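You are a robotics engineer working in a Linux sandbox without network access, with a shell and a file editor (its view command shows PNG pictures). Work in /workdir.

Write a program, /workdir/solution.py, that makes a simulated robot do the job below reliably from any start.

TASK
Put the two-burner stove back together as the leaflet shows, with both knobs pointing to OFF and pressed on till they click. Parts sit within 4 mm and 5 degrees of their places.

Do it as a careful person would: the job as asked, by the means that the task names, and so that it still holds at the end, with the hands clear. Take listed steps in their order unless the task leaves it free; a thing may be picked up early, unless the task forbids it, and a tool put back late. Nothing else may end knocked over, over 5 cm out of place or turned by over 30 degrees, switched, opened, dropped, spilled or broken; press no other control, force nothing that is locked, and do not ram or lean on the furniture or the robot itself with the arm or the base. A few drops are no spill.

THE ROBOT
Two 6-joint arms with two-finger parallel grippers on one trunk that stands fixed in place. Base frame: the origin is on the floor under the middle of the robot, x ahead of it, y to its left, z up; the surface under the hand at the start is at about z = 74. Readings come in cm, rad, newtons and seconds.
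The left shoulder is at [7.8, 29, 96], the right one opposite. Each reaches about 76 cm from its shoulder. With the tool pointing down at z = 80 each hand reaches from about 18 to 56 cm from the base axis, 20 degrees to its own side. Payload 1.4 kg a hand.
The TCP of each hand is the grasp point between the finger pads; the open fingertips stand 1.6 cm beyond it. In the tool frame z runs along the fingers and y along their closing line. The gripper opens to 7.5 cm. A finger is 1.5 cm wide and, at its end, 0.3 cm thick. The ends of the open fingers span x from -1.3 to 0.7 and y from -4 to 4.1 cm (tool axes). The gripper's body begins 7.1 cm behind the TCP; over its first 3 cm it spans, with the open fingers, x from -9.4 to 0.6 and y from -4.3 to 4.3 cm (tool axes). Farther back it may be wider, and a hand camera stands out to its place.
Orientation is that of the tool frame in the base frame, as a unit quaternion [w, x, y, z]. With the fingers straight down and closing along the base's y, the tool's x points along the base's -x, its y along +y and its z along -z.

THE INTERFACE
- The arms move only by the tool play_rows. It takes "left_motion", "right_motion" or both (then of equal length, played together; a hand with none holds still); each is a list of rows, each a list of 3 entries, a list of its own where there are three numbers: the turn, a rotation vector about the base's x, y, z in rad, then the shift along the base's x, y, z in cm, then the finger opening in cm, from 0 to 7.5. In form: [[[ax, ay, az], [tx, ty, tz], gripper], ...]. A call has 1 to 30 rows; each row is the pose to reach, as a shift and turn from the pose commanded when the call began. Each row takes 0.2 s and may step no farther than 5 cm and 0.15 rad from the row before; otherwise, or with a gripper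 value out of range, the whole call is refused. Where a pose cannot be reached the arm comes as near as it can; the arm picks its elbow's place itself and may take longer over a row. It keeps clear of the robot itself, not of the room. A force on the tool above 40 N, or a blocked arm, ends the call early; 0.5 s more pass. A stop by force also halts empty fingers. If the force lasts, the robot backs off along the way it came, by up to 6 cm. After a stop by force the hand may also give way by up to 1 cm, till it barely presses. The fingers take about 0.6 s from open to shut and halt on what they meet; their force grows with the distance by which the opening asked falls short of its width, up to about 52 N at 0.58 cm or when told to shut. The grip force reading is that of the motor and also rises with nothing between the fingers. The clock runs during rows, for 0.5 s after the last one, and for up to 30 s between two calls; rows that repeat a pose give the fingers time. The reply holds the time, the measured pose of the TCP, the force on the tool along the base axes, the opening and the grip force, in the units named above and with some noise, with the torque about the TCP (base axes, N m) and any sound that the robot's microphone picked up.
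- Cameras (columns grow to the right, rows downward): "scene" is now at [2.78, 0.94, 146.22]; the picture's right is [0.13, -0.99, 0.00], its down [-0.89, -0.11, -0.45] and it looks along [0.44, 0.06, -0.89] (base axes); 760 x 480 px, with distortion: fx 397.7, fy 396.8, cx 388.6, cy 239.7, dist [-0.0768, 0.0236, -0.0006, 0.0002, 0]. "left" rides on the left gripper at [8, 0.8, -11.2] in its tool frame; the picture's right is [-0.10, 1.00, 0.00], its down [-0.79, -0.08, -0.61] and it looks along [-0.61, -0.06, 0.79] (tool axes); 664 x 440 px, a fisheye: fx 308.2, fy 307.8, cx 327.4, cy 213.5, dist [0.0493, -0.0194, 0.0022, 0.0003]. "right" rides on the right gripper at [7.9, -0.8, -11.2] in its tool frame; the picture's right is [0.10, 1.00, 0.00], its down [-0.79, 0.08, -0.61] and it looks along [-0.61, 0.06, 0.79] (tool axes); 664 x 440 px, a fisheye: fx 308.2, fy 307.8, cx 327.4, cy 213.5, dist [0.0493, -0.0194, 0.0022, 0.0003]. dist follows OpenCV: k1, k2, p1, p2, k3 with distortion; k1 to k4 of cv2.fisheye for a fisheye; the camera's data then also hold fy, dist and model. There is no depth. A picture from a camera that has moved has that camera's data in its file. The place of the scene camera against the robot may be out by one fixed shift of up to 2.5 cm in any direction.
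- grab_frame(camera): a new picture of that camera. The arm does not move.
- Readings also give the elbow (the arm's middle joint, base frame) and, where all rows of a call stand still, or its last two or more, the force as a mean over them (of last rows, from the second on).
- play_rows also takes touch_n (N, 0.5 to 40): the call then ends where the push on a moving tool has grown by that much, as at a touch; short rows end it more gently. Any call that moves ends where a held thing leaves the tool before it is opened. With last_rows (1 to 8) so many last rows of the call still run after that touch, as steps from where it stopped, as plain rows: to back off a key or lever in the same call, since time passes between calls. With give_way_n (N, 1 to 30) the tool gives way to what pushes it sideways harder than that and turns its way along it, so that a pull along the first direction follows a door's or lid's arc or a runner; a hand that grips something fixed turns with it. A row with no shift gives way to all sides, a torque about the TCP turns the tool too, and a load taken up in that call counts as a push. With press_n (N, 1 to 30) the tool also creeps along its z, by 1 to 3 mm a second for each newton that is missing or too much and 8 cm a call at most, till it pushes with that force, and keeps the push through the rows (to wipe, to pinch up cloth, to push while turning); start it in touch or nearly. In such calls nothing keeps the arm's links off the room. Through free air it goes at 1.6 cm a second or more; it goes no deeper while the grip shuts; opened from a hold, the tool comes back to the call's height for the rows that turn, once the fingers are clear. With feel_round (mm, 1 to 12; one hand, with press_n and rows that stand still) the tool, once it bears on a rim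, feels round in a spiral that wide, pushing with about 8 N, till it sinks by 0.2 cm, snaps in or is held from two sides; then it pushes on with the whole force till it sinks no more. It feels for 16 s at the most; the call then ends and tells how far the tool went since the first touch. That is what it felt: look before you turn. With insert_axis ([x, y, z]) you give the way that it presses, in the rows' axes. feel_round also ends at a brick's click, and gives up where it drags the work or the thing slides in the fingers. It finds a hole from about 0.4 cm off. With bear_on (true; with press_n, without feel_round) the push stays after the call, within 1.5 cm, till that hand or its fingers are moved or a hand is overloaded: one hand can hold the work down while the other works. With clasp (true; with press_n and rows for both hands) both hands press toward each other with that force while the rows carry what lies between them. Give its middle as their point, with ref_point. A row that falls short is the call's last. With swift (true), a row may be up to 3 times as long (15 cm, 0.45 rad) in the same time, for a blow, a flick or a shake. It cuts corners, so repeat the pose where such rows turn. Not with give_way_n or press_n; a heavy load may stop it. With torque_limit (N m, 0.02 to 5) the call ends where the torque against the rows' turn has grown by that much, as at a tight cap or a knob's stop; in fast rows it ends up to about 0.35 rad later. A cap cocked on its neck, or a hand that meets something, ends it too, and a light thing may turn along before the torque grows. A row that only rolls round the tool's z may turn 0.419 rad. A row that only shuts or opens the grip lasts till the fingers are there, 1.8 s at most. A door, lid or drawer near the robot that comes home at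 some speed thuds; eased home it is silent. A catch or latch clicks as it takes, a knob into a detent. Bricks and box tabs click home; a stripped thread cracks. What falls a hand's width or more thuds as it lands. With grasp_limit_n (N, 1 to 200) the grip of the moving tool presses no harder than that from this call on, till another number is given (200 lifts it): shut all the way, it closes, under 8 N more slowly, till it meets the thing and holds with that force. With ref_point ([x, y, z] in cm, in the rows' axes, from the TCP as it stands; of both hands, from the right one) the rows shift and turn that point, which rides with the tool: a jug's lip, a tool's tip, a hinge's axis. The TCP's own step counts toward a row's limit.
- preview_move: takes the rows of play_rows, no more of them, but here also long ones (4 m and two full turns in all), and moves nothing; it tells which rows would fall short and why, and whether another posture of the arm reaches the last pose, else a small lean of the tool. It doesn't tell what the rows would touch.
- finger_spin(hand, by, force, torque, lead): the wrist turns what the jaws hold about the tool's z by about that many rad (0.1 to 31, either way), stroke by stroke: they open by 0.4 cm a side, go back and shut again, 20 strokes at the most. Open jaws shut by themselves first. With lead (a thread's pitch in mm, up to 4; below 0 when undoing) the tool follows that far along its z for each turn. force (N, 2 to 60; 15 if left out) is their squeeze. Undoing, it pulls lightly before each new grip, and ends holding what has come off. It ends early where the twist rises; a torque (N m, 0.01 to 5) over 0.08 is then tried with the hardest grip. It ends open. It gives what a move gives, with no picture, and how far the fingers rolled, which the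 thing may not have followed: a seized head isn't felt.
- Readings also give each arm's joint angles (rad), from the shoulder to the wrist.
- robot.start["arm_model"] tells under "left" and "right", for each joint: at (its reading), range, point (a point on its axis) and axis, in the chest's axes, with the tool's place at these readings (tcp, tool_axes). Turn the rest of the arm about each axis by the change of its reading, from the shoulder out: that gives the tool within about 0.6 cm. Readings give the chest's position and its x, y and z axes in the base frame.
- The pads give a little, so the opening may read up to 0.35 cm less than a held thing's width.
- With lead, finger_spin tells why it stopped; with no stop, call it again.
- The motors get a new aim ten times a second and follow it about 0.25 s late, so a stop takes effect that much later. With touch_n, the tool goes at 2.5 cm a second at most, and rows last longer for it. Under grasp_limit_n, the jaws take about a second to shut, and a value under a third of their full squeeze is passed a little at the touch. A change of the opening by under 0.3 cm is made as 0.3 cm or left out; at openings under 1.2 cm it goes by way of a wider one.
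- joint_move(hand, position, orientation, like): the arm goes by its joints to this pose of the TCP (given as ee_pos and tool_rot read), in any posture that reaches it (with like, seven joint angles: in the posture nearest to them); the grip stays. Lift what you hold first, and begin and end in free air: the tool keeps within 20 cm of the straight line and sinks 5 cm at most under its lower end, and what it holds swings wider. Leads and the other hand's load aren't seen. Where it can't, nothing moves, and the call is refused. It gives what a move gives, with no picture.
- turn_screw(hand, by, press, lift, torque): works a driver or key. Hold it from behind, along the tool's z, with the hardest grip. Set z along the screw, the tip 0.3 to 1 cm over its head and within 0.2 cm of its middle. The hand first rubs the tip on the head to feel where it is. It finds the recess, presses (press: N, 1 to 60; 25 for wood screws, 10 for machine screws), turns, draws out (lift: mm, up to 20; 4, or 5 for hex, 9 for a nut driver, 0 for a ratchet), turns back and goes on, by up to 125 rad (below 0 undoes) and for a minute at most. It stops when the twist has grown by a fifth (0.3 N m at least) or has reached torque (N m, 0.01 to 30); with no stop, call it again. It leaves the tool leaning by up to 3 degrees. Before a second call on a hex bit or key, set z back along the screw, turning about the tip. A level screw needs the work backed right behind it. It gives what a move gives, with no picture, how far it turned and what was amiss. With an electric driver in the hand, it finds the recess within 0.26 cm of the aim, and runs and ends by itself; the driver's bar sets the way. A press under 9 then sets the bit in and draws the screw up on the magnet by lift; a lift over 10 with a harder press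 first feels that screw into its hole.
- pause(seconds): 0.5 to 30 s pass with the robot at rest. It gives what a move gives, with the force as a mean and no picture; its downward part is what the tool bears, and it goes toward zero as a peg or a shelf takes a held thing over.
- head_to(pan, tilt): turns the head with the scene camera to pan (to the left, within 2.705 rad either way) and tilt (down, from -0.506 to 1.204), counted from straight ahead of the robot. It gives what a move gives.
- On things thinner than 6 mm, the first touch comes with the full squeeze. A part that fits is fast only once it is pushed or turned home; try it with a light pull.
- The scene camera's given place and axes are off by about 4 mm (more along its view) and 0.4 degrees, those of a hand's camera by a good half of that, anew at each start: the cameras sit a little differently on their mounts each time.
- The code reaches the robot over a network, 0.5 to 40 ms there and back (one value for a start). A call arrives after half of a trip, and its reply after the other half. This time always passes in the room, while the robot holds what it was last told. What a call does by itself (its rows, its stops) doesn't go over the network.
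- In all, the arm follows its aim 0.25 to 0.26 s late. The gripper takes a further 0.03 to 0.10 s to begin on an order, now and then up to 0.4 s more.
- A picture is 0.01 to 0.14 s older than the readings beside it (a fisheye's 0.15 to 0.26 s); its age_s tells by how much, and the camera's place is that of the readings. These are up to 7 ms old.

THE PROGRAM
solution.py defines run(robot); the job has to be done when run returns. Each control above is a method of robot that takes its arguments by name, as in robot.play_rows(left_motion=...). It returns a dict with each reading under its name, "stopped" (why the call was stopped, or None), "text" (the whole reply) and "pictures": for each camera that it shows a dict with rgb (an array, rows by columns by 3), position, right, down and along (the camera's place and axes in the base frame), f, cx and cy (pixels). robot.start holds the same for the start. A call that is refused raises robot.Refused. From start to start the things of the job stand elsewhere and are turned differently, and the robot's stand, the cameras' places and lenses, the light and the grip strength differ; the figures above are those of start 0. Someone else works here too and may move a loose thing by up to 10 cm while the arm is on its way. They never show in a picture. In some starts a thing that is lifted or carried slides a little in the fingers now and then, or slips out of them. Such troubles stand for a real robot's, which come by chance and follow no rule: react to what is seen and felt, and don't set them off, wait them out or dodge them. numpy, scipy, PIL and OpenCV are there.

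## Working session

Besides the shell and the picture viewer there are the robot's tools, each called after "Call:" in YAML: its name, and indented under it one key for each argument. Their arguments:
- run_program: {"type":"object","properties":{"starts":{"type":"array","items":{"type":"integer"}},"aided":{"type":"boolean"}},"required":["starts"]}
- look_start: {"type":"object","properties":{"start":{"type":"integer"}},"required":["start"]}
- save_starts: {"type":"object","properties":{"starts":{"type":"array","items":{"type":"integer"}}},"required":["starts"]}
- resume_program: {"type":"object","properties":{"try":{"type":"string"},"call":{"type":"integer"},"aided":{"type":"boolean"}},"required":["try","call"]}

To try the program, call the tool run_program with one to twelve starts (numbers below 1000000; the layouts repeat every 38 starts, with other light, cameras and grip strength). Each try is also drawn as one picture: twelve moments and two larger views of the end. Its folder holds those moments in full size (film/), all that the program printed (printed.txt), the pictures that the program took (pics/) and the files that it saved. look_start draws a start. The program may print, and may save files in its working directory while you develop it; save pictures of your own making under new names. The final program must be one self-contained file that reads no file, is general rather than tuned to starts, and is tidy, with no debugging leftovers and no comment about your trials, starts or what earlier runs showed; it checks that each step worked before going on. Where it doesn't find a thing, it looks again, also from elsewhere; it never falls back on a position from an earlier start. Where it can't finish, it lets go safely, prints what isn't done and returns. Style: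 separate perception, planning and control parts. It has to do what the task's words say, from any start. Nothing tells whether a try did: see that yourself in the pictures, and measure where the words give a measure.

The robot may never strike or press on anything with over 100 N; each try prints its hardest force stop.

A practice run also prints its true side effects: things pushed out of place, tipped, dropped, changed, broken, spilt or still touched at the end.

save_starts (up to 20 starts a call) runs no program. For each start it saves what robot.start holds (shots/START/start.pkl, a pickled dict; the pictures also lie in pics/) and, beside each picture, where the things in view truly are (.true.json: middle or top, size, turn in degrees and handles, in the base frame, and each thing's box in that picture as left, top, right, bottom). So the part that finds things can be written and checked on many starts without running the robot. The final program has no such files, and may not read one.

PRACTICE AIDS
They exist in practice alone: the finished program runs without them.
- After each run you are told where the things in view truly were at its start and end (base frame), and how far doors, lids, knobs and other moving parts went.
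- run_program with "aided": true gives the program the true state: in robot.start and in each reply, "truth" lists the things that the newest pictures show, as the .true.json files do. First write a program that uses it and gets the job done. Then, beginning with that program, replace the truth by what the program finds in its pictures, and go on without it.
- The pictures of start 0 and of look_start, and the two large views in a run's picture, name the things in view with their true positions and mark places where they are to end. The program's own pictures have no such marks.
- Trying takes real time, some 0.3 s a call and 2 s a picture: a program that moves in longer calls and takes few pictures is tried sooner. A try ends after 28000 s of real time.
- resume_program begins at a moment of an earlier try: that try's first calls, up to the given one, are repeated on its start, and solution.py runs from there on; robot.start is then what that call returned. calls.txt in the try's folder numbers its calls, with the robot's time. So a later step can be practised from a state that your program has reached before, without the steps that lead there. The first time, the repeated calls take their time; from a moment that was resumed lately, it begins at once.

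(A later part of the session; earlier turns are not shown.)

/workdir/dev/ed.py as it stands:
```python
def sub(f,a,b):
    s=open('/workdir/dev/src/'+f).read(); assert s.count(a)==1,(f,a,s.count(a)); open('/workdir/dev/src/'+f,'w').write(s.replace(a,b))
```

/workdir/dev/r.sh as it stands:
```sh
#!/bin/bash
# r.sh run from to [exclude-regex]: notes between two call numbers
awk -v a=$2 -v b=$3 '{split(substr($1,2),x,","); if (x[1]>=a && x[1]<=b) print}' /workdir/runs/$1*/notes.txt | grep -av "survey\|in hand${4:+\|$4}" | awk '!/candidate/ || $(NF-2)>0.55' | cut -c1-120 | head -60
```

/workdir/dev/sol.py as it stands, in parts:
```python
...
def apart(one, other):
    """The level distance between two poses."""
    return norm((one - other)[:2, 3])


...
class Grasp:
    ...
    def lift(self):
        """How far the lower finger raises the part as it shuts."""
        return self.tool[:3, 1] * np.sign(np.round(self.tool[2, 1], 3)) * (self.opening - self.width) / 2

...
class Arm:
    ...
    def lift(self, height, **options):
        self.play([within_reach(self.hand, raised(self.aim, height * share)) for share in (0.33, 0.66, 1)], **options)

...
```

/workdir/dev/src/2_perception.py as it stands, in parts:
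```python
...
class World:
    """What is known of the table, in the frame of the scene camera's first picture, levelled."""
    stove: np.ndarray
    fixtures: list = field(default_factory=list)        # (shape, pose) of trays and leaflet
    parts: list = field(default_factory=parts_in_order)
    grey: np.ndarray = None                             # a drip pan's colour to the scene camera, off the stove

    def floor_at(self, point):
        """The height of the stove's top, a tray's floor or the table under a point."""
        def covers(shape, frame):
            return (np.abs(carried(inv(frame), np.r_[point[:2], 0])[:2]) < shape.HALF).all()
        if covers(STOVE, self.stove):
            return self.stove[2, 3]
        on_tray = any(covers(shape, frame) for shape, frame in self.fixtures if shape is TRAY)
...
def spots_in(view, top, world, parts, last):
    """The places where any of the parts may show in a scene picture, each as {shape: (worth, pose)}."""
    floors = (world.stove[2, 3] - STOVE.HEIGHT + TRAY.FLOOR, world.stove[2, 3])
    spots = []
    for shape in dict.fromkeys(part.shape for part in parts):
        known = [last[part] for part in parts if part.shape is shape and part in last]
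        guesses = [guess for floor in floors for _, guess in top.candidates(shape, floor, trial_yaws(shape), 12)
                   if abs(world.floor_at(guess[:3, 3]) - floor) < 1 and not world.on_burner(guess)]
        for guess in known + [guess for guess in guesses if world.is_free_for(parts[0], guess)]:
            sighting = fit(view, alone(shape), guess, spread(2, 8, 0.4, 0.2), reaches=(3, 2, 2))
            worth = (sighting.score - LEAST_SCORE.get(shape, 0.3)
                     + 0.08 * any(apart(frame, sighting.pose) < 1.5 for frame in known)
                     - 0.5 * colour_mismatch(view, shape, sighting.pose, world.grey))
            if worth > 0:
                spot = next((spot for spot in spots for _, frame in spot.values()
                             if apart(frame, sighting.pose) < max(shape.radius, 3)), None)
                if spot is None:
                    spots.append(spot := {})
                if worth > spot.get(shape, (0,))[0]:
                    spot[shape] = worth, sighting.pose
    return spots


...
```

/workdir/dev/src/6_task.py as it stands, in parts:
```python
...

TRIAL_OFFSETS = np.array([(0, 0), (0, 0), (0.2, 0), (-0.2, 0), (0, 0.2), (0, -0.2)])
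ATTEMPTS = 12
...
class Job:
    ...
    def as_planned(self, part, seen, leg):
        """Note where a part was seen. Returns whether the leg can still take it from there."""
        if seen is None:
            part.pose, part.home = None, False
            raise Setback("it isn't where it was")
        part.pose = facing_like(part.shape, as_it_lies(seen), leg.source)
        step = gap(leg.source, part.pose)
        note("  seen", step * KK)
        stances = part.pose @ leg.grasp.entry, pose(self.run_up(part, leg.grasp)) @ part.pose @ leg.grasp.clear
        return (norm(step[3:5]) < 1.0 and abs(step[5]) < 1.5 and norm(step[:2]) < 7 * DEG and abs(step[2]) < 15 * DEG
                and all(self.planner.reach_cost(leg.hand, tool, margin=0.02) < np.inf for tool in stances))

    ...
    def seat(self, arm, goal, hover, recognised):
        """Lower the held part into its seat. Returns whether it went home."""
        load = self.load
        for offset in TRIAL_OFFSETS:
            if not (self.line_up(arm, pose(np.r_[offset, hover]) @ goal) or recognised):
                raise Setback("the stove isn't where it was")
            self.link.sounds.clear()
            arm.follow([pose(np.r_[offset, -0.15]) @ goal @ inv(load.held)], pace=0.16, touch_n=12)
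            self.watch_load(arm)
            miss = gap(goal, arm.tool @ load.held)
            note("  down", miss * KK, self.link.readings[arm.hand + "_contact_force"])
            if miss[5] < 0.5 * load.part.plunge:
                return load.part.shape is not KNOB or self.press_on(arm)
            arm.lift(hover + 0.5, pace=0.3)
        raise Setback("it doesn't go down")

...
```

```bash
cat /tmp/bash_jobs.1000/6085c4a09dcb/stdout /tmp/bash_jobs.1000/6085c4a09dcb/stderr | cut -c1-170
```

```text
016_start11 33 large burner cup old [39.24 27.29 81.44] new [34.73 18.9  81.47] true [34.52 18.87 81.48]
016_start16 27 large burner cup old [40.55  7.61 81.04] new [40.31  7.41 81.15] true [40.08  7.32 81.12]
016_start4 25 large burner cup old [ 87.08 -38.31  75.1 ] new None true [ 76.29 -33.53  74.52]
016_start4 31 large burner cup old [ 83.71 -37.04  74.01] new [ 79.09 -34.44  77.15] true [ 76.29 -33.53  74.52]
019_start16 35 large burner cup old None new [40.03 31.85 74.45] true [39.6  31.71 75.27]
019_start16 38 large burner cup old [ 51.93 -38.1   76.21] new None true [39.6  31.71 75.27]
019_start16 39 large burner cup old [ 46.64 -27.64  83.47] new None true [39.6  31.71 75.27]
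019_start16 48 large burner cup old None new [40.02 31.86 74.46] true [39.6  31.71 75.27]
019_start16 53 large burner cup old None new [39.87 32.21 74.54] true [39.6  31.71 75.27]
019_start16 58 large burner cup old None new [39.96 31.34 74.43] true [39.6  31.71 75.27]
019_start25 28 large burner cup old [31.86  4.33 80.87] new [31.62  4.02 81.03] true [31.63  4.03 81.  ]
105
38 2 ['scup:none', 'lrin:none', 'scap:none']
39 1 ['srin:none', 'lsup:none']
44 1 ['scup:[73. -7.]', 'lrin:none']
45 2 ['lcup:none', 'scup:[ 59. -23.]', 'lsup:none']
46 2 ['lrin:none', 'scap:none', 'lkno:none']
48 1 ['lpan:none', 'scup:none']
50 2 ['lcup:none', 'srin:none', 'rsup:none']
55 2 ['lcup:none', 'srin:none']
57 1 []
58 2 ['lcup:none']
23 1 ['lcup:none', 'srin:none']
24 0 ['lsup:none']
0 1 []
```

```bash
cd /workdir/dev && python - <<'EOF'
from ed import sub
f='2_perception.py'
sub(f,'''    grey: np.ndarray = None ''','''    misses: list = field(default_factory=list)          # (shape, pose) that a close look didn't bear out
    grey: np.ndarray = None ''')
sub(f,'''                     - 0.5 * colour_mismatch''','''                     - 0.2 * sum(other is shape and apart(frame, sighting.pose) < 2 for other, frame in world.misses)
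                     - 0.5 * colour_mismatch''')
sub('6_task.py','''            part.pose, part.home = None, False
            raise''','''            self.world.misses.append((part.shape, part.pose))
            part.pose, part.home = None, False
            raise''')
EOF
./build.sh; for r in 020_start1 020_start8 020_start16 020_start13; do echo $r; grep "==\|SETBACK" ../runs/$r/notes.txt | grep -v "final cost [0-3]" | cut -c1-110; done; grep -A12 "slide" ../runs/020_start1/notes.txt | cut -c1-130; grep -h "  down" ../runs/020_start17/notes.txt | cut -c1-110
```

```text
020_start1
[100,24] == large burner cup right rest cost 3.73 tilt 48.00 w 5.80 0.00 yaws 0.03 61.78
[160,37] == small burner cup left final cost 4.77 tilt 32.00 w 4.60 0.00 yaws -75.00 -43.22
[245,58] == large burner cap right slide cost 0.01 tilt 0.00 w 1.30 0.00 yaws -0.05 -0.05
020_start8
[92,23] == large burner cup right rest cost 6.62 tilt 45.00 w 1.18 0 yaws 30.01 104.69
[148,35] == small burner cup left rest cost 3.13 tilt 44.00 w 4.60 0.00 yaws -0.02 -45.31
[258,62] == large burner cap right rest cost 1.18 tilt 8.00 w 6.20 0.00 yaws 45.00 44.69
020_start16
[91,22] == large burner cup right rest cost 11.43 tilt 45.00 w 1.18 1.50 yaws 14.91 -0.11
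[153,35] == small burner cup left rest cost 2.14 tilt 36.00 w 4.60 0.00 yaws 0.02 -60.11
[238,54] == small flame ring right rest cost 7.30 tilt 52.00 w 4.80 0.00 yaws 0.01 29.89
[322,73] == small burner cap left rest cost 1.00 tilt 0.00 w 5.00 0.00 yaws -0.00 -30.11
020_start13
[48,12] SETBACK stopped in row 3 (left hand): the held thing left the tool; the commanded pose i 0.00
[67,16] SETBACK the fingers have missed it 0.00
[245,58] == large burner cap right slide cost 0.01 tilt 0.00 w 1.30 0.00 yaws -0.05 -0.05
[248,59]   candidate large burner cap [ 31.44 -32.43  75.8 ] 0.64 0.88 0.79
[248,59]   seen [ 0.    0.    0.    0.03 -0.07  0.04]
[251,60]   follow Cap [-0.25  0.22 -0.05 -0.06 -0.05 -0.06] 0.58 0.80
[251,60]   seen [ 0.    0.    0.   -0.03 -0.12 -0.02]
[253,60]   at it [ 0.14  0.05  0.02 -0.06 -0.01 -0.06]
[255,60] == large burner cap right final cost 1.67 tilt 27.00 w 6.20 0.00 yaws -60.05 46.78
[258,61]       T large burner cap [32.8, -34.9, 75.0] 0
[258,61]   candidate large burner cap [ 33.15 -33.05  75.57] 0.79 1.00 0.74
[258,61]   seen [ 0.    0.    0.   -1.05  0.45 -0.17]
[258,61] == large burner cap right final cost 2.41 tilt 27.00 w 6.20 0.00 yaws -60.05 46.78
[261,62]   candidate large burner cap [ 33.16 -33.04  75.6 ] 0.80 1.00 0.71
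[261,62]   seen [0.   0.   0.   0.01 0.01 0.03]
[94,22]   down [-0.34  0.06  0.1   0.04 -0.09 -0.02] [0.2, -0.1, 1.3]
[126,29]   down [-0.05  0.03  0.01  0.1  -0.05 -0.05] [-0.7, -0.8, 1.4]
[180,41]   down [ 0.16  0.27  0.17 -0.08 -0.02 -0.05] [2.6, -1.0, 4.1]
[208,48]   down [-0.12 -0.07  0.18  0.09 -0.02 -0.01] [2.2, -0.8, 3.6]
[234,55]   down [-0.37 -0.03  0.08  0.   -0.07 -0.12] [0.8, 0.3, 2.2]
[263,62]   down [ 0.02  0.18 -0.07 -0.02 -0.03  0.03] [3.8, 1.9, 5.3]
[294,70]   down [ 0.58 -0.35  0.34  0.16  0.35  0.45] [-2.7, -1.6, 3.6]
[304,73]   down [ 0.79 -0.91 -0.07  0.28  0.39  0.46] [-2.0, -2.3, 3.6]
[311,75]   down [ 0.88 -0.61 -0.03  0.36  0.42  0.46] [-0.5, 0.2, 4.4]
[322,78]   down [ 0.59 -0.37  0.16  0.02  0.21  0.17] [0.0, -1.2, 0.6]
[356,86]   down [-0.07  0.08  0.02  0.07 -0.08 -0.07] [-0.6, 1.8, 1.1]
[391,95]   down [ 0.03 -0.1   0.15  0.    0.07  0.01] [0.1, -0.6, 3.8]
[422,102]   down [-0.09 -0.03  0.1   0.08  0.01  0.  ] [-0.2, 0.3, 1.4]
[451,109]   down [-0.29  0.18 -0.03  0.03  0.03  0.05] [-2.1, 1.5, 4.6]
[482,116]   down [-0.04 -0.06  0.25 -0.01  0.02  0.04] [2.6, 0.4, 5.8]
```

```bash
cd /workdir/dev && ./r.sh 020_start17 268 330 "candidate|stove" | cut -c1-120; for d in ../runs/019_* ../runs/020_*; do grep -h "  down" $d/notes.txt; done | python -c "
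import sys,re,numpy as np
A=np.array([[float(x) for x in re.findall(r'-?\d+\.?\d*',l.split('down')[1])][:6] for l in sys.stdin]); d=np.hypot(A[:,3],A[:,4]); print(len(A),np.percentile(d,[50,90,97,100]),(A[:,5]>.25).sum())"
```

```text
[268,63]   stove [-0.03  0.02 -0.05 -0.02 -0.04 -0.07] 0.70 0.55
[268,63]   follow Socket [-0.39  1.01 -0.   -0.01 -0.02  0.  ] 0.76 1.00
[268,63]   seat small flame ring [-0.39  1.01 -0.   -0.01 -0.02  0.  ]
[268,63] == large burner cap right final cost 6.25 tilt 36.00 w 6.20 0.00 yaws 15.00 47.39
[271,64]   candidate large burner cap [ 42.4  -29.91  75.09] 0.75 1.00 1.22
[271,64]   seen [ 0.    0.    0.    0.13 -0.04  0.05]
[274,65]   follow Cap [-0.46  0.69 -0.    0.02  0.08 -0.09] 0.71 1.00
[274,65]   seen [ 0.    0.    0.    0.15  0.04 -0.03]
[276,65]   at it [-0.15 -0.48  0.23  0.06  0.08  0.1 ]
[277,65]   grip width 5.98 6.20
[280,66]       T large burner cap [42.0, -30.8, 77.6] 1
[280,66]   follow Cap [-0.17  0.36  0.01  0.03  0.01 -0.08] 0.66 0.69
[284,67]       T large burner cap [46.7, 12.7, 90.3] 0
[284,67]   follow Cap [-0.04  0.01 -0.11  0.05 -0.01 -0.04] 0.75 0.70
[284,67]   stove [ 0.11  0.07  0.06 -0.04 -0.04  0.03] 0.72 0.40
[288,68]       T large burner cap [48.1, 14.1, 84.8] 0
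[288,68]   follow Cap [ 0.    0.45 -0.06 -0.08 -0.1   0.05] 0.66 0.70
[288,68]   stove [-0.04 -0.    0.    0.15 -0.08  0.08] 0.60 0.29
[288,68]   servo [-0.1  -0.33  0.07 -0.01  0.16 -0.18]
[291,69]   follow Cap [ 0.02  0.03  0.04 -0.04 -0.02  0.02] 0.66 0.69
[291,69]   stove [-0.01  0.   -0.03  0.02 -0.04 -0.02] 0.61 0.28
[291,69]   servo [ 0.04 -0.15 -0.23 -0.05  0.02  0.  ]
[294,70]       T large burner cap [48.3, 14.7, 84.0] 1
[294,70]   follow Cap [-0.15  0.1  -0.02 -0.05 -0.06  0.04] 0.70 0.69
[294,70]   stove [ 0.02  0.   -0.02  0.01  0.05  0.08] 0.57 0.26
[294,70]   down [ 0.58 -0.35  0.34  0.16  0.35  0.45] [-2.7, -1.6, 3.6]
[298,71]   follow Cap [-0.01  0.19  0.03 -0.02  0.    0.04] 0.68 0.67
[298,71]   stove [-0.02  0.01 -0.02 -0.05 -0.02 -0.08] 0.55 0.27
[298,71]   servo [-0.01 -0.26 -0.24  0.16 -0.    0.03]
[301,72]   follow Cap [-0.07 -0.22 -0.07  0.06  0.01 -0.04] 0.67 0.69
[301,72]   stove [-0.01 -0.01  0.01 -0.03  0.03  0.02] 0.55 0.29
[301,72]   servo [ 0.04  0.2  -0.02 -0.02 -0.04 -0.01]
[304,73]   follow Cap [-0.04 -0.08 -0.    0.02  0.02 -0.02] 0.73 0.69
[304,73]   stove [ 0.02  0.    0.01 -0.03  0.09  0.08] 0.55 0.26
[304,73]   down [ 0.79 -0.91 -0.07  0.28  0.39  0.46] [-2.0, -2.3, 3.6]
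[308,74]   follow Cap [ 0.2   0.13 -0.03 -0.01 -0.02 -0.01] 0.69 0.70
[308,74]   stove [-0.02 -0.    0.03 -0.08  0.01 -0.05] 0.55 0.29
[308,74]   servo [-0.12 -0.01  0.19  0.1  -0.06 -0.03]
[311,75]   follow Cap [-0.22 -0.15  0.05 -0.01  0.01  0.01] 0.73 0.69
[311,75]   stove [ 0.03  0.01  0.03 -0.02  0.09  0.09] 0.53 0.27
[311,75]   down [ 0.88 -0.61 -0.03  0.36  0.42  0.46] [-0.5, 0.2, 4.4]
[315,76]       T large burner cap [48.0, 14.1, 84.4] 1
[315,76]   follow Cap [ 0.18  0.09  0.02 -0.04 -0.02  0.02] 0.71 0.68
[315,76]   stove [-0.06 -0.02 -0.04  0.09 -0.15 -0.09] 0.50 0.25
[315,76]   servo [-0.12 -0.2  -0.07  0.02  0.22  0.15]
[319,77]   follow Cap [-0.08  0.16  0.   -0.   -0.   -0.01] 0.68 0.69
[319,77]   stove [-0.03 -0.01 -0.02  0.08 -0.1  -0.02] 0.54 0.26
[319,77]   servo [ 0.06 -0.17 -0.14 -0.    0.1   0.05]
[322,78]   follow Cap [ 0.28 -0.03  0.01  0.01  0.02 -0.02] 0.70 0.69
[322,78]   stove [ 0.01 -0.   -0.02  0.06 -0.02  0.05] 0.60 0.24
[322,78]   down [ 0.59 -0.37  0.16  0.02  0.21  0.17] [0.0, -1.2, 0.6]
[327,79]       T large burner cap [48.2, 14.5, 83.6] 0
[327,79]   stove [ 0.03  0.04  0.   -0.02  0.02 -0.1 ] 0.66 0.21
[327,79]   follow Cap [-0.75  0.54 -0.   -0.05  0.18  0.01] 0.80 0.84
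[327,79]   seat large burner cap [-0.75  0.54 -0.   -0.05  0.18  0.01]
[327,79] == small burner cap left final cost 2.79 tilt 32.00 w 5.00 0.00 yaws -75.16 -42.61
222 [0.08062258 0.1764309  0.35556837 1.01911727] 10
```

```bash
cd /workdir/dev && python - <<'EOF'
import glob,re
for f in sorted(glob.glob('/workdir/runs/019_*/notes.txt')+glob.glob('/workdir/runs/020_*/notes.txt')):
    leg=servo=None; prev=False
    for l in open(f):
        if '==' in l: leg=l.split('==')[1].split('w ')[0]; prev=False
        if 'servo' in l: servo=l.split('servo')[1].split()[-3:]
        if '  down' in l:
            v=[float(x) for x in re.findall(r'-?\d+\.?\d*',l.split('down')[1])]
            if v[5]>.2 or prev: print(f.split('/')[3],leg,servo,v[3:6])
            prev=v[5]>.2
EOF
```

```text
019_start1  small burner cap left final cost 2.93 tilt 36.00  ['0.02', '0.', '-0.04]'] [0.75, -0.69, 0.89]
019_start1  small burner cap left final cost 2.93 tilt 36.00  ['0.03', '0.', ']'] [0.19, -0.28, 0.36]
019_start1  small burner cap left final cost 2.93 tilt 36.00  ['0.02', '0.04', '-0.08]'] [0.45, -0.22, 0.31]
019_start1  small burner cap left final cost 2.93 tilt 36.00  ['0.', '-0.', '0.04]'] [0.04, -0.07, 0.33]
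019_start1  small burner cap left final cost 2.93 tilt 36.00  ['-0.02', '-0.01', '0.22]'] [0.46, -0.2, 0.27]
019_start1  small burner cap left final cost 2.93 tilt 36.00  ['-0.05', '-0.06', '0.03]'] [0.47, -0.42, 0.26]
020_start17  large burner cap right final cost 6.25 tilt 36.00  ['0.02', '0.', ']'] [0.16, 0.35, 0.45]
020_start17  large burner cap right final cost 6.25 tilt 36.00  ['-0.02', '-0.04', '-0.01]'] [0.28, 0.39, 0.46]
020_start17  large burner cap right final cost 6.25 tilt 36.00  ['0.1', '-0.06', '-0.03]'] [0.36, 0.42, 0.46]
020_start17  large burner cap right final cost 6.25 tilt 36.00  ['-0.', '0.1', '0.05]'] [0.02, 0.21, 0.17]
020_start18  left knob right final cost 2.94 tilt 8.00  ['-0.08', '0.02', '-0.06]'] [-0.17, -0.02, 0.38]
```

```bash
cd /workdir/dev && python - <<'EOF'
from ed import sub
f='6_task.py'
sub(f,'''        load = self.load
        for offset in TRIAL_OFFSETS:
            if not''','''        load, drift = self.load, np.zeros(2)
        for trial in TRIAL_OFFSETS:
            offset = trial - drift
            if not''')
sub(f,'''            arm.lift(hover + 0.5, pace=0.3)
''','''            drift = np.clip(drift + 0.6 * (miss[3:5] - trial), -0.4, 0.4)
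            arm.lift(hover + 0.5, pace=0.3)
''')
sub(f,"np.array([(0, 0), (0, 0), (0.2, 0)","np.array([(0, 0), (0, 0), (0, 0), (0.2, 0)")
EOF
./build.sh
```

```text
(no output)
```

Call:
run_program:
  starts: [9,45,21,23,24,38,39,40,41,48,49,52]
  aided: true

```text
start 9: the program ran to its end; ended at 742 s after 427 calls; force stops 0; side effects: none; picture: runs/022_start9/film.png
truly, at the start (base frame, cm): two-burner stove middle [39.9, 1.0, 77.7], turned -90.0 degrees; drip pan middle [31.5, 52.9, 75.0], turned 71.0 degrees; large burner cup middle [53.4, -31.5, 75.4], turned -63.0 degrees; large flame ring middle [48.0, 35.2, 75.2], turned -88.0 degrees; large burner cap middle [33.2, -30.5, 75.0], turned -104.0 degrees; pan support middle [52.1, 51.0, 77.0], turned -88.0 degrees; drip pan middle [32.1, -45.1, 75.0], turned -70.0 degrees; small burner cup middle [55.7, 35.4, 75.4], turned -148.0 degrees; small flame ring middle [65.3, -29.9, 74.8], turned -131.0 degrees; small burner cap middle [37.4, 37.2, 75.0], turned -80.0 degrees; pan support middle [52.0, -45.8, 77.0], turned -90.0 degrees; stove knob middle [28.2, 32.8, 75.5], turned 29.0 degrees; stove knob middle [26.1, -28.6, 75.5], turned -96.0 degrees; blue stove tray middle [43.0, -40.5, 74.6], turned -90.0 degrees; green stove tray middle [43.3, 45.4, 74.6], turned -88.0 degrees; stove leaflet middle [69.8, 0.7, 87.3], turned -88.0 degrees
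truly, at the end (base frame, cm): two-burner stove middle [39.9, 1.0, 77.7], turned -90.0 degrees; drip pan middle [42.3, 13.1, 80.8], turned 0.0 degrees; large burner cup middle [42.2, 12.9, 81.5], turned -4.0 degrees; large flame ring middle [42.1, 12.9, 82.7], turned -148.0 degrees; large burner cap middle [42.2, 12.9, 83.6], turned 16.0 degrees; pan support middle [42.4, 13.0, 82.8], turned -90.0 degrees; drip pan middle [42.2, -11.0, 80.8], turned 4.0 degrees; small burner cup middle [42.0, -11.0, 81.5], turned 167.0 degrees; small flame ring middle [42.1, -11.0, 82.7], turned -101.0 degrees; small burner cap middle [42.2, -11.0, 83.6], turned -140.0 degrees; pan support middle [42.2, -11.0, 82.8], turned -90.0 degrees; stove knob middle [28.7, 6.0, 81.5], turned -91.0 degrees; stove knob middle [28.6, -4.0, 81.5], turned -91.0 degrees; green stove tray middle [43.3, 45.4, 74.6], turned -88.0 degrees; blue stove tray middle [43.0, -40.5, 74.6], turned -90.0 degrees

start 45: the program ran to its end; ended at 230 s after 108 calls; force stops 0; side effects: none; picture: runs/022_start45/film.png
truly, at the start (base frame, cm): two-burner stove middle [41.1, 11.6, 77.7], turned -89.0 degrees; drip pan middle [37.2, 63.7, 75.0], turned 10.0 degrees; large burner cup middle [59.6, -23.1, 75.4], turned 0.0 degrees; large flame ring middle [52.4, 44.1, 75.2], turned -90.0 degrees; large burner cap middle [43.2, -20.1, 75.0], turned -90.0 degrees; pan support middle [57.0, 59.8, 77.0], turned -90.0 degrees; drip pan middle [38.2, -36.0, 75.0], turned -90.0 degrees; small burner cup middle [60.9, 40.5, 75.4], turned -15.0 degrees; small flame ring middle [51.7, -18.6, 75.2], turned 134.0 degrees; small burner cap middle [42.5, 46.8, 75.0], turned -156.0 degrees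; pan support middle [57.0, -35.8, 77.0], turned -90.0 degrees; stove knob middle [31.8, 46.2, 75.5], turned -136.0 degrees; stove knob middle [34.0, -23.1, 75.5], turned -103.0 degrees; blue stove tray middle [48.0, -30.5, 74.6], turned -90.0 degrees; green stove tray middle [48.0, 54.5, 74.6], turned -90.0 degrees
truly, at the end (base frame, cm): two-burner stove middle [41.1, 11.6, 77.7], turned -89.0 degrees; drip pan middle [43.3, 23.7, 80.8], turned -17.0 degrees; large burner cup middle [59.6, -23.1, 75.4], turned 0.0 degrees; large flame ring middle [52.4, 44.1, 75.2], turned -90.0 degrees; large burner cap middle [43.2, -20.1, 75.0], turned -90.0 degrees; pan support middle [57.0, 59.8, 77.0], turned -90.0 degrees; drip pan middle [38.2, -36.4, 75.0], turned -90.0 degrees; small burner cup middle [60.9, 40.5, 75.4], turned -15.0 degrees; small flame ring middle [51.7, -18.6, 75.2], turned 134.0 degrees; small burner cap middle [42.5, 46.8, 75.0], turned -156.0 degrees; pan support middle [57.0, -35.8, 77.0], turned -90.0 degrees; stove knob middle [31.8, 46.2, 75.5], turned -137.0 degrees; stove knob middle [34.0, -23.1, 75.5], turned -103.0 degrees; blue stove tray middle [48.0, -30.5, 74.6], turned -90.0 degrees; green stove tray middle [48.0, 54.5, 74.6], turned -90.0 degrees
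Stopped: the right arm is blocked. Not in place: right drip pan, large burner cup, small burner cup, large flame ring, small flame ring, large burner cap, small burner cap, left pan support, right pan support, left knob, right knob

start 21: the program ran to its end; ended at 878 s after 497 calls; force stops 0; side effects: none; picture: runs/022_start21/film.png
truly, at the start (base frame, cm): two-burner stove middle [51.4, 7.3, 77.7], turned -94.0 degrees; drip pan middle [43.2, 55.0, 75.0], turned -90.0 degrees; large burner cup middle [64.3, -22.8, 75.4], turned -85.0 degrees; large flame ring middle [57.4, 39.1, 75.2], turned -90.0 degrees; large burner cap middle [47.8, -24.8, 75.0], turned -90.0 degrees; pan support middle [62.0, 54.8, 77.0], turned -90.0 degrees; drip pan middle [42.5, -42.9, 75.0], turned 20.0 degrees; small burner cup middle [65.1, 37.6, 75.4], turned -28.0 degrees; small flame ring middle [57.0, -24.8, 75.2], turned -90.0 degrees; small burner cap middle [48.2, 39.1, 75.0], turned -90.0 degrees; pan support middle [61.7, -40.5, 77.0], turned -90.0 degrees; stove knob middle [36.9, 37.6, 75.5], turned -158.0 degrees; stove knob middle [39.7, -23.5, 75.5], turned 70.0 degrees; blue stove tray middle [52.6, -35.2, 74.6], turned -90.0 degrees; green stove tray middle [53.0, 49.5, 74.6], turned -90.0 degrees
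truly, at the end (base frame, cm): two-burner stove middle [51.4, 7.3, 77.7], turned -94.0 degrees; drip pan middle [54.5, 19.3, 80.8], turned -139.0 degrees; large burner cup middle [54.5, 19.2, 81.5], turned -76.0 degrees; large flame ring middle [54.4, 19.1, 82.7], turned -140.0 degrees; large burner cap middle [54.5, 19.1, 83.6], turned -8.0 degrees; pan support middle [54.5, 19.1, 82.8], turned -94.0 degrees; drip pan middle [52.8, -4.9, 80.8], turned 76.0 degrees; small burner cup middle [52.9, -4.8, 81.5], turned -47.0 degrees; small flame ring middle [52.9, -4.9, 82.7], turned -62.0 degrees; small burner cap middle [52.9, -4.8, 83.6], turned -139.0 degrees; pan support middle [52.8, -4.9, 82.8], turned -94.0 degrees; stove knob middle [40.6, 13.1, 81.5], turned -94.0 degrees; stove knob middle [39.8, 3.2, 81.5], turned -94.0 degrees

start 23: the program ran to its end; ended at 151 s after 68 calls; force stops 0; side effects: none; picture: runs/022_start23/film.png
truly, at the start (base frame, cm): two-burner stove middle [36.0, -2.9, 77.7], turned -90.0 degrees; drip pan middle [30.2, 47.5, 75.0], turned -152.0 degrees; large burner cup middle [67.7, -33.2, 75.0], turned 142.0 degrees; large flame ring middle [47.2, 29.6, 75.2], turned -88.0 degrees; large burner cap middle [38.8, -35.5, 75.0], turned -90.0 degrees; pan support middle [51.1, 45.5, 77.0], turned -88.0 degrees; drip pan middle [33.7, -51.3, 75.0], turned -90.0 degrees; small burner cup middle [56.6, 28.0, 75.4], turned -85.0 degrees; small flame ring middle [55.0, -33.3, 75.2], turned 61.0 degrees; small burner cap middle [36.1, 29.0, 75.0], turned -120.0 degrees; pan support middle [52.5, -51.2, 77.0], turned -90.0 degrees; stove knob middle [26.6, 30.8, 75.5], turned -52.0 degrees; stove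 knob middle [27.3, -37.9, 75.5], turned 97.0 degrees; blue stove tray middle [43.5, -45.9, 74.6], turned -90.0 degrees; green stove tray middle [42.3, 39.8, 74.6], turned -88.0 degrees; stove leaflet middle [69.6, -3.5, 87.3], turned -92.0 degrees
truly, at the end (base frame, cm): two-burner stove middle [36.0, -2.9, 77.7], turned -90.0 degrees; drip pan middle [38.3, 9.2, 80.8], turned 163.0 degrees; large burner cup middle [67.7, -33.2, 75.0], turned 142.0 degrees; large flame ring middle [47.2, 29.6, 75.2], turned -88.0 degrees; large burner cap middle [38.8, -35.5, 75.0], turned -90.0 degrees; pan support middle [51.1, 45.5, 77.0], turned -88.0 degrees; drip pan middle [33.7, -51.3, 75.0], turned -90.0 degrees; small burner cup middle [56.6, 28.0, 75.4], turned -85.0 degrees; small flame ring middle [55.0, -33.3, 75.2], turned 61.0 degrees; small burner cap middle [36.1, 29.0, 75.0], turned -120.0 degrees; pan support middle [52.5, -51.2, 77.0], turned -90.0 degrees; stove knob middle [26.6, 30.8, 75.5], turned -52.0 degrees; stove knob middle [27.3, -37.9, 75.5], turned 97.0 degrees; blue stove tray middle [43.5, -45.9, 74.6], turned -90.0 degrees; green stove tray middle [42.3, 39.8, 74.6], turned -88.0 degrees; stove leaflet middle [69.6, -3.5, 87.3], turned -92.0 degrees
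Stopped: the left arm is blocked. Not in place: right drip pan, large burner cup, small burner cup, large flame ring, small flame ring, large burner cap, small burner cap, left pan support, right pan support, left knob, right knob

start 24: the program ran to its end; ended at 739 s after 422 calls; force stops 0; side effects: none; picture: runs/022_start24/film.png
truly, at the start (base frame, cm): two-burner stove middle [38.1, -8.7, 77.7], turned -90.0 degrees; drip pan middle [35.9, 43.7, 75.0], turned -98.0 degrees; large burner cup middle [58.7, -37.6, 75.4], turned -8.0 degrees; large flame ring middle [46.6, 23.7, 75.2], turned 93.0 degrees; large burner cap middle [38.9, -42.4, 75.0], turned 165.0 degrees; pan support middle [54.4, 40.7, 77.0], turned -98.0 degrees; drip pan middle [33.0, -56.6, 75.0], turned -91.0 degrees; small burner cup middle [58.9, 22.1, 75.4], turned -173.0 degrees; small flame ring middle [47.4, -41.0, 75.2], turned -91.0 degrees; small burner cap middle [38.2, 29.4, 75.0], turned -142.0 degrees; pan support middle [51.8, -56.8, 77.0], turned -91.0 degrees; stove knob middle [26.5, 25.7, 75.5], turned 137.0 degrees; stove knob middle [28.1, -39.6, 75.5], turned -179.0 degrees; blue stove tray middle [42.8, -51.3, 74.6], turned -91.0 degrees
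truly, at the end (base frame, cm): two-burner stove middle [38.1, -8.7, 77.7], turned -90.0 degrees; drip pan middle [40.4, 3.4, 80.8], turned -129.0 degrees; large burner cup middle [40.4, 3.2, 81.5], turned 21.0 degrees; large flame ring middle [40.3, 3.3, 82.7], turned -11.0 degrees; large burner cap middle [40.3, 3.3, 83.6], turned -136.0 degrees; pan support middle [40.5, 3.3, 82.8], turned -90.0 degrees; drip pan middle [40.4, -20.8, 80.8], turned -32.0 degrees; small burner cup middle [40.3, -20.8, 81.5], turned 171.0 degrees; small flame ring middle [40.3, -20.7, 82.7], turned -77.0 degrees; small burner cap middle [40.3, -20.7, 83.6], turned 155.0 degrees; pan support middle [40.5, -20.7, 82.8], turned -90.0 degrees; stove knob middle [26.9, -3.6, 81.5], turned -90.0 degrees; stove knob middle [26.9, -13.6, 81.5], turned -90.0 degrees; blue stove tray middle [42.8, -51.3, 74.6], turned -91.0 degrees; roti cloth middle [45.6, 63.1, 75.3], its own corners [[38.0, 63.6, 74.1], [45.6, 67.8, 74.1], [58.2, 68.2, 74.1], [46.9, 58.0, 74.1]], 30% lying open; green stove tray middle [44.8, 36.8, 74.6], turned -98.0 degrees

start 38: the program ran to its end; ended at 769 s after 440 calls; force stops 0; side effects: none; picture: runs/022_start38/film.png
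truly, at the start (base frame, cm): two-burner stove middle [38.4, 7.1, 77.7], turned -93.0 degrees; drip pan middle [30.9, 56.3, 75.0], turned -177.0 degrees; large burner cup middle [58.2, -26.7, 75.4], turned 15.0 degrees; large flame ring middle [47.2, 38.1, 75.2], turned 119.0 degrees; large burner cap middle [37.6, -24.6, 75.0], turned -91.0 degrees; pan support middle [51.8, 55.7, 77.0], turned -90.0 degrees; drip pan middle [32.3, -40.4, 75.0], turned -91.0 degrees; small burner cup middle [58.1, 41.2, 75.4], turned -5.0 degrees; small flame ring middle [46.8, -24.8, 75.2], turned -91.0 degrees; small burner cap middle [38.0, 40.0, 75.0], turned -90.0 degrees; pan support middle [51.1, -40.6, 77.0], turned -91.0 degrees; stove knob middle [28.8, 40.0, 75.5], turned -55.0 degrees; stove knob middle [26.6, -28.7, 75.5], turned 8.0 degrees; blue stove tray middle [42.2, -35.1, 74.6], turned -91.0 degrees
truly, at the end (base frame, cm): two-burner stove middle [38.4, 7.1, 77.7], turned -93.0 degrees; drip pan middle [41.4, 19.0, 80.8], turned 121.0 degrees; large burner cup middle [41.3, 19.0, 81.5], turned 73.0 degrees; large flame ring middle [41.2, 19.0, 82.7], turned 28.0 degrees; large burner cap middle [41.2, 18.9, 83.6], turned -64.0 degrees; pan support middle [41.4, 18.9, 82.8], turned -93.0 degrees; drip pan middle [40.1, -5.2, 80.8], turned -21.0 degrees; small burner cup middle [40.1, -5.0, 81.5], turned -68.0 degrees; small flame ring middle [40.0, -5.0, 82.7], turned -64.0 degrees; small burner cap middle [40.0, -5.0, 83.6], turned -152.0 degrees; pan support middle [40.1, -5.1, 82.8], turned -93.0 degrees; stove knob middle [27.5, 12.7, 81.5], turned -93.0 degrees; stove knob middle [27.0, 2.7, 81.5], turned -94.0 degrees; green stove tray middle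 [42.8, 50.4, 74.6], turned -90.0 degrees; blue stove tray middle [42.2, -35.1, 74.6], turned -91.0 degrees

start 39: the program ran to its end; ended at 756 s after 432 calls; force stops 0; side effects: none; picture: runs/022_start39/film.png
truly, at the start (base frame, cm): two-burner stove middle [42.7, -2.7, 77.7], turned -89.0 degrees; drip pan middle [35.9, 47.2, 75.0], turned -112.0 degrees; large burner cup middle [72.7, -32.0, 75.0], turned -88.0 degrees; large flame ring middle [51.9, 29.6, 75.2], turned -88.0 degrees; large burner cap middle [31.1, -34.2, 75.0], turned 14.0 degrees; pan support middle [56.0, 45.5, 77.0], turned -88.0 degrees; drip pan middle [37.5, -52.2, 75.0], turned -89.0 degrees; small burner cup middle [59.8, 26.6, 75.4], turned 80.0 degrees; small flame ring middle [52.6, -38.1, 75.2], turned 51.0 degrees; small burner cap middle [41.2, 27.9, 75.0], turned 0.0 degrees; pan support middle [56.3, -51.9, 77.0], turned -89.0 degrees; stove knob middle [33.0, 33.3, 75.5], turned 9.0 degrees; stove knob middle [31.3, -41.5, 75.5], turned 168.0 degrees; blue stove tray middle [47.3, -46.6, 74.6], turned -89.0 degrees
truly, at the end (base frame, cm): two-burner stove middle [42.7, -2.7, 77.7], turned -89.0 degrees; drip pan middle [44.7, 9.4, 80.8], turned 180.0 degrees; large burner cup middle [44.6, 9.4, 81.5], turned -23.0 degrees; large flame ring middle [44.6, 9.5, 82.7], turned -88.0 degrees; large burner cap middle [44.7, 9.4, 83.6], turned 121.0 degrees; pan support middle [44.8, 9.4, 82.8], turned -89.0 degrees; drip pan middle [45.3, -14.8, 80.8], turned -43.0 degrees; small burner cup middle [45.2, -14.8, 81.5], turned 112.0 degrees; small flame ring middle [45.2, -14.8, 82.7], turned 98.0 degrees; small burner cap middle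 [45.2, -14.7, 83.6], turned 2.0 degrees; pan support middle [45.4, -14.8, 82.8], turned -88.0 degrees; stove knob middle [31.3, 2.0, 81.5], turned -88.0 degrees; stove knob middle [31.6, -8.0, 81.5], turned -88.0 degrees; blue stove tray middle [47.3, -46.6, 74.6], turned -89.0 degrees; green stove tray middle [47.2, 39.9, 74.6], turned -88.0 degrees

start 40: the program ran to its end; ended at 982 s after 535 calls; force stops 0; side effects: none; picture: runs/022_start40/film.png
truly, at the start (base frame, cm): two-burner stove middle [49.8, 2.1, 77.7], turned -87.0 degrees; drip pan middle [43.2, 50.0, 75.0], turned -90.0 degrees; large burner cup middle [66.1, -28.5, 75.4], turned 6.0 degrees; large flame ring middle [56.2, 35.5, 75.2], turned 65.0 degrees; large burner cap middle [48.2, -30.1, 75.0], turned -90.0 degrees; pan support middle [62.0, 49.8, 77.0], turned -90.0 degrees; drip pan middle [41.7, -49.7, 75.1], turned 94.0 degrees; small burner cup middle [66.3, 36.0, 75.4], turned 81.0 degrees; small flame ring middle [57.4, -30.1, 75.2], turned -90.0 degrees; small burner cap middle [45.4, 32.9, 75.0], turned 25.0 degrees; pan support middle [62.0, -45.8, 77.0], turned -90.0 degrees; stove knob middle [38.1, 31.0, 75.5], turned 131.0 degrees; stove knob middle [37.5, -33.7, 75.5], turned 110.0 degrees; green stove tray middle [53.0, 44.5, 74.6], turned -90.0 degrees; blue stove tray middle [53.0, -40.5, 74.6], turned -90.0 degrees
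truly, at the end (base frame, cm): two-burner stove middle [49.8, 2.1, 77.7], turned -87.0 degrees; drip pan middle [51.4, 14.3, 80.8], turned -116.0 degrees; large burner cup middle [51.4, 14.2, 81.5], turned 10.0 degrees; large flame ring middle [51.3, 14.2, 82.7], turned -72.0 degrees; large burner cap middle [51.4, 14.3, 83.6], turned -55.0 degrees; pan support middle [51.4, 14.2, 82.8], turned -177.0 degrees; drip pan middle [52.9, -9.8, 80.8], turned 144.0 degrees; small burner cup middle [52.7, -9.8, 81.5], turned 24.0 degrees; small flame ring middle [52.7, -9.7, 82.7], turned -57.0 degrees; small burner cap middle [52.7, -9.7, 83.6], turned 29.0 degrees; pan support middle [52.8, -9.8, 82.8], turned -87.0 degrees; stove knob middle [38.3, 6.4, 81.5], turned -86.0 degrees; stove knob middle [38.9, -3.5, 81.5], turned -87.0 degrees

start 41: the program ran to its end; ended at 1974 s after 644 calls; force stops 0; side effects: none; picture: runs/022_start41/film.png
truly, at the start (base frame, cm): two-burner stove middle [42.8, -7.8, 77.7], turned -88.0 degrees; drip pan middle [32.5, 42.4, 75.0], turned 76.0 degrees; large burner cup middle [57.5, -39.2, 75.4], turned -41.0 degrees; large flame ring middle [49.2, 22.4, 75.3], turned 72.0 degrees; large burner cap middle [37.6, -41.7, 75.0], turned 151.0 degrees; pan support middle [52.2, 40.6, 77.0], turned -90.0 degrees; drip pan middle [32.1, -55.9, 75.0], turned -168.0 degrees; small burner cup middle [59.3, 25.2, 75.4], turned -120.0 degrees; small flame ring middle [47.4, -40.1, 75.2], turned -90.0 degrees; small burner cap middle [35.6, 22.1, 75.0], turned 3.0 degrees; pan support middle [52.0, -55.8, 77.0], turned -90.0 degrees; stove knob middle [29.2, 29.2, 75.5], turned 116.0 degrees; stove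 knob middle [27.3, -39.8, 75.5], turned 153.0 degrees; green stove tray middle [43.2, 35.3, 74.6], turned -90.0 degrees; blue stove tray middle [43.0, -50.5, 74.6], turned -90.0 degrees; roti cloth middle [45.6, 63.1, 75.3], its own corners [[38.0, 63.6, 74.1], [45.6, 67.8, 74.1], [58.2, 68.2, 74.1], [46.9, 58.0, 74.1]], 30% lying open
truly, at the end (base frame, cm): two-burner stove middle [42.8, -7.8, 77.7], turned -88.0 degrees; drip pan middle [44.9, 4.3, 80.8], turned 8.0 degrees; large burner cup middle [44.6, 4.3, 81.5], turned 37.0 degrees; large flame ring middle [44.6, 4.3, 82.7], turned 130.0 degrees; large burner cap middle [44.6, 4.2, 83.6], turned -147.0 degrees; pan support middle [52.2, 40.6, 77.0], turned -90.0 degrees; drip pan middle [45.5, -19.9, 80.8], turned -106.0 degrees; small burner cup middle [45.3, -19.8, 81.5], turned 169.0 degrees; small flame ring middle [45.2, -19.8, 82.7], turned -73.0 degrees; small burner cap middle [33.7, 18.0, 74.9], turned 58.0 degrees; pan support middle [52.0, -55.8, 77.0], turned -90.0 degrees; stove knob middle [29.2, 29.2, 75.5], turned 116.0 degrees; stove knob middle [27.3, -39.8, 75.5], turned 153.0 degrees; blue stove tray middle [43.0, -50.5, 74.6], turned -90.0 degrees; green stove tray middle [43.2, 35.3, 74.6], turned -90.0 degrees; roti cloth middle [45.6, 63.1, 75.3], its own corners [[38.0, 63.6, 74.1], [45.6, 67.8, 74.1], [58.2, 68.2, 74.1], [46.9, 58.0, 74.1]], 30% lying open
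Stopped: the small burner cap can't be brought to its place. Not in place: small burner cap, left pan support, right pan support, left knob, right knob

start 48: the program ran to its end; ended at 821 s after 480 calls; force stops 0; side effects: none; picture: runs/022_start48/film.png
truly, at the start (base frame, cm): two-burner stove middle [38.4, 13.3, 77.7], turned -90.0 degrees; drip pan middle [26.0, 62.2, 75.0], turned -89.0 degrees; large burner cup middle [49.0, -22.1, 75.4], turned 43.0 degrees; large flame ring middle [43.6, 46.6, 75.2], turned -91.0 degrees; large burner cap middle [36.9, -20.4, 75.0], turned 93.0 degrees; pan support middle [45.1, 61.6, 77.0], turned -88.0 degrees; drip pan middle [29.3, -38.4, 75.0], turned 3.0 degrees; small burner cup middle [50.3, 46.1, 75.4], turned -88.0 degrees; small flame ring middle [59.1, -19.2, 75.1], turned -166.0 degrees; small burner cap middle [34.9, 48.0, 75.0], turned 3.0 degrees; pan support middle [46.7, -36.2, 77.0], turned -91.0 degrees; stove knob middle [22.8, 45.0, 75.5], turned -53.0 degrees; stove knob middle [29.9, -24.5, 75.5], turned -81.0 degrees; blue stove tray middle [37.8, -30.8, 74.6], turned -91.0 degrees; stove leaflet middle [64.5, 12.0, 87.3], turned -90.0 degrees; green stove tray middle [36.3, 56.0, 74.6], turned -88.0 degrees
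truly, at the end (base frame, cm): two-burner stove middle [38.4, 13.3, 77.7], turned -90.0 degrees; drip pan middle [40.7, 25.5, 80.8], turned -165.0 degrees; large burner cup middle [40.7, 25.3, 81.5], turned 117.0 degrees; large flame ring middle [40.8, 25.3, 82.7], turned -136.0 degrees; large burner cap middle [40.9, 25.2, 83.6], turned 105.0 degrees; pan support middle [40.6, 25.4, 82.8], turned -89.0 degrees; drip pan middle [40.9, 1.2, 80.8], turned 93.0 degrees; small burner cup middle [40.8, 1.4, 81.5], turned -147.0 degrees; small flame ring middle [40.7, 1.3, 82.7], turned -122.0 degrees; small burner cap middle [40.8, 1.3, 83.6], turned -71.0 degrees; pan support middle [40.9, 1.3, 82.8], turned -90.0 degrees; stove knob middle [27.2, 18.2, 81.5], turned -89.0 degrees; stove knob middle [27.2, 8.2, 81.5], turned -90.0 degrees; green stove tray middle [36.3, 56.0, 74.6], turned -88.0 degrees; blue stove tray middle [37.8, -30.8, 74.6], turned -91.0 degrees

start 49: the program ran to its end; ended at 802 s after 454 calls; force stops 0; side effects: none; picture: runs/022_start49/film.png
truly, at the start (base frame, cm): two-burner stove middle [45.0, 6.0, 77.7], turned -91.0 degrees; drip pan middle [38.3, 56.5, 75.0], turned -90.0 degrees; large burner cup middle [68.9, -21.9, 75.1], turned -15.0 degrees; large flame ring middle [52.6, 40.7, 75.2], turned -90.0 degrees; large burner cap middle [43.2, -25.1, 75.0], turned -90.0 degrees; pan support middle [57.1, 56.4, 77.0], turned -90.0 degrees; drip pan middle [36.5, -44.5, 75.0], turned 156.0 degrees; small burner cup middle [62.2, 43.1, 75.4], turned -18.0 degrees; small flame ring middle [54.3, -22.5, 75.2], turned -162.0 degrees; small burner cap middle [41.6, 42.6, 75.0], turned -66.0 degrees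; pan support middle [57.0, -40.8, 77.0], turned -90.0 degrees; stove knob middle [34.2, 40.6, 75.5], turned -55.0 degrees; stove knob middle [35.5, -28.8, 75.5], turned 16.0 degrees; blue stove tray middle [48.0, -35.5, 74.6], turned -90.0 degrees; green stove tray middle [48.1, 51.1, 74.6], turned -90.0 degrees
truly, at the end (base frame, cm): two-burner stove middle [45.0, 6.0, 77.7], turned -91.0 degrees; drip pan middle [47.6, 17.9, 80.8], turned -136.0 degrees; large burner cup middle [47.5, 18.0, 81.5], turned 42.0 degrees; large flame ring middle [47.4, 18.0, 82.7], turned -136.0 degrees; large burner cap middle [47.4, 18.0, 83.6], turned 27.0 degrees; pan support middle [47.5, 18.0, 82.8], turned -91.0 degrees; drip pan middle [47.0, -6.0, 80.8], turned -130.0 degrees; small burner cup middle [47.0, -6.0, 81.5], turned -64.0 degrees; small flame ring middle [47.0, -5.9, 82.7], turned 136.0 degrees; small burner cap middle [47.0, -5.9, 83.6], turned -125.0 degrees; pan support middle [46.9, -6.0, 82.8], turned -91.0 degrees; stove knob middle [33.9, 11.3, 81.5], turned -91.0 degrees; stove knob middle [33.7, 1.3, 81.5], turned -92.0 degrees; green stove tray middle [48.1, 51.0, 74.6], turned -90.0 degrees

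start 52: the program ran to its end; ended at 842 s after 483 calls; force stops 0; side effects: none; picture: runs/022_start52/film.png
truly, at the start (base frame, cm): two-burner stove middle [44.5, 7.0, 77.7], turned -90.0 degrees; drip pan middle [39.3, 57.3, 75.0], turned -94.0 degrees; large burner cup middle [57.6, -21.7, 75.4], turned -99.0 degrees; large flame ring middle [53.3, 41.5, 75.2], turned 107.0 degrees; large burner cap middle [42.8, -28.6, 75.0], turned 72.0 degrees; pan support middle [58.1, 55.9, 77.0], turned -94.0 degrees; drip pan middle [38.1, -41.9, 75.0], turned -89.0 degrees; small burner cup middle [64.1, 40.8, 75.4], turned 78.0 degrees; small flame ring middle [71.6, -19.2, 74.8], turned -121.0 degrees; small burner cap middle [42.0, 43.7, 75.0], turned -70.0 degrees; pan support middle [56.9, -41.3, 77.0], turned -89.0 degrees; stove knob middle [34.8, 46.6, 75.5], turned 113.0 degrees; stove knob middle [33.6, -26.1, 75.5], turned -159.0 degrees; blue stove tray middle [47.8, -36.2, 74.6], turned -89.0 degrees; green stove tray middle [48.8, 51.2, 74.6], turned -94.0 degrees
truly, at the end (base frame, cm): two-burner stove middle [44.5, 7.0, 77.7], turned -90.0 degrees; drip pan middle [46.9, 19.1, 80.8], turned -154.0 degrees; large burner cup middle [46.7, 19.0, 81.5], turned 6.0 degrees; large flame ring middle [46.6, 19.0, 82.7], turned 76.0 degrees; large burner cap middle [46.6, 19.0, 83.6], turned 147.0 degrees; pan support middle [46.8, 19.0, 82.8], turned -90.0 degrees; drip pan middle [46.7, -4.9, 80.8], turned -44.0 degrees; small burner cup middle [46.8, -4.9, 81.5], turned 18.0 degrees; small flame ring middle [46.7, -5.0, 82.7], turned -106.0 degrees; small burner cap middle [46.6, -4.9, 83.6], turned -129.0 degrees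; pan support middle [46.9, -5.0, 82.8], turned -90.0 degrees; stove knob middle [33.3, 12.0, 81.5], turned -89.0 degrees; stove knob middle [33.3, 2.0, 81.5], turned -90.0 degrees; green stove tray middle [48.8, 51.2, 74.6], turned -94.0 degrees; blue stove tray middle [47.8, -36.2, 74.6], turned -89.0 degrees
```

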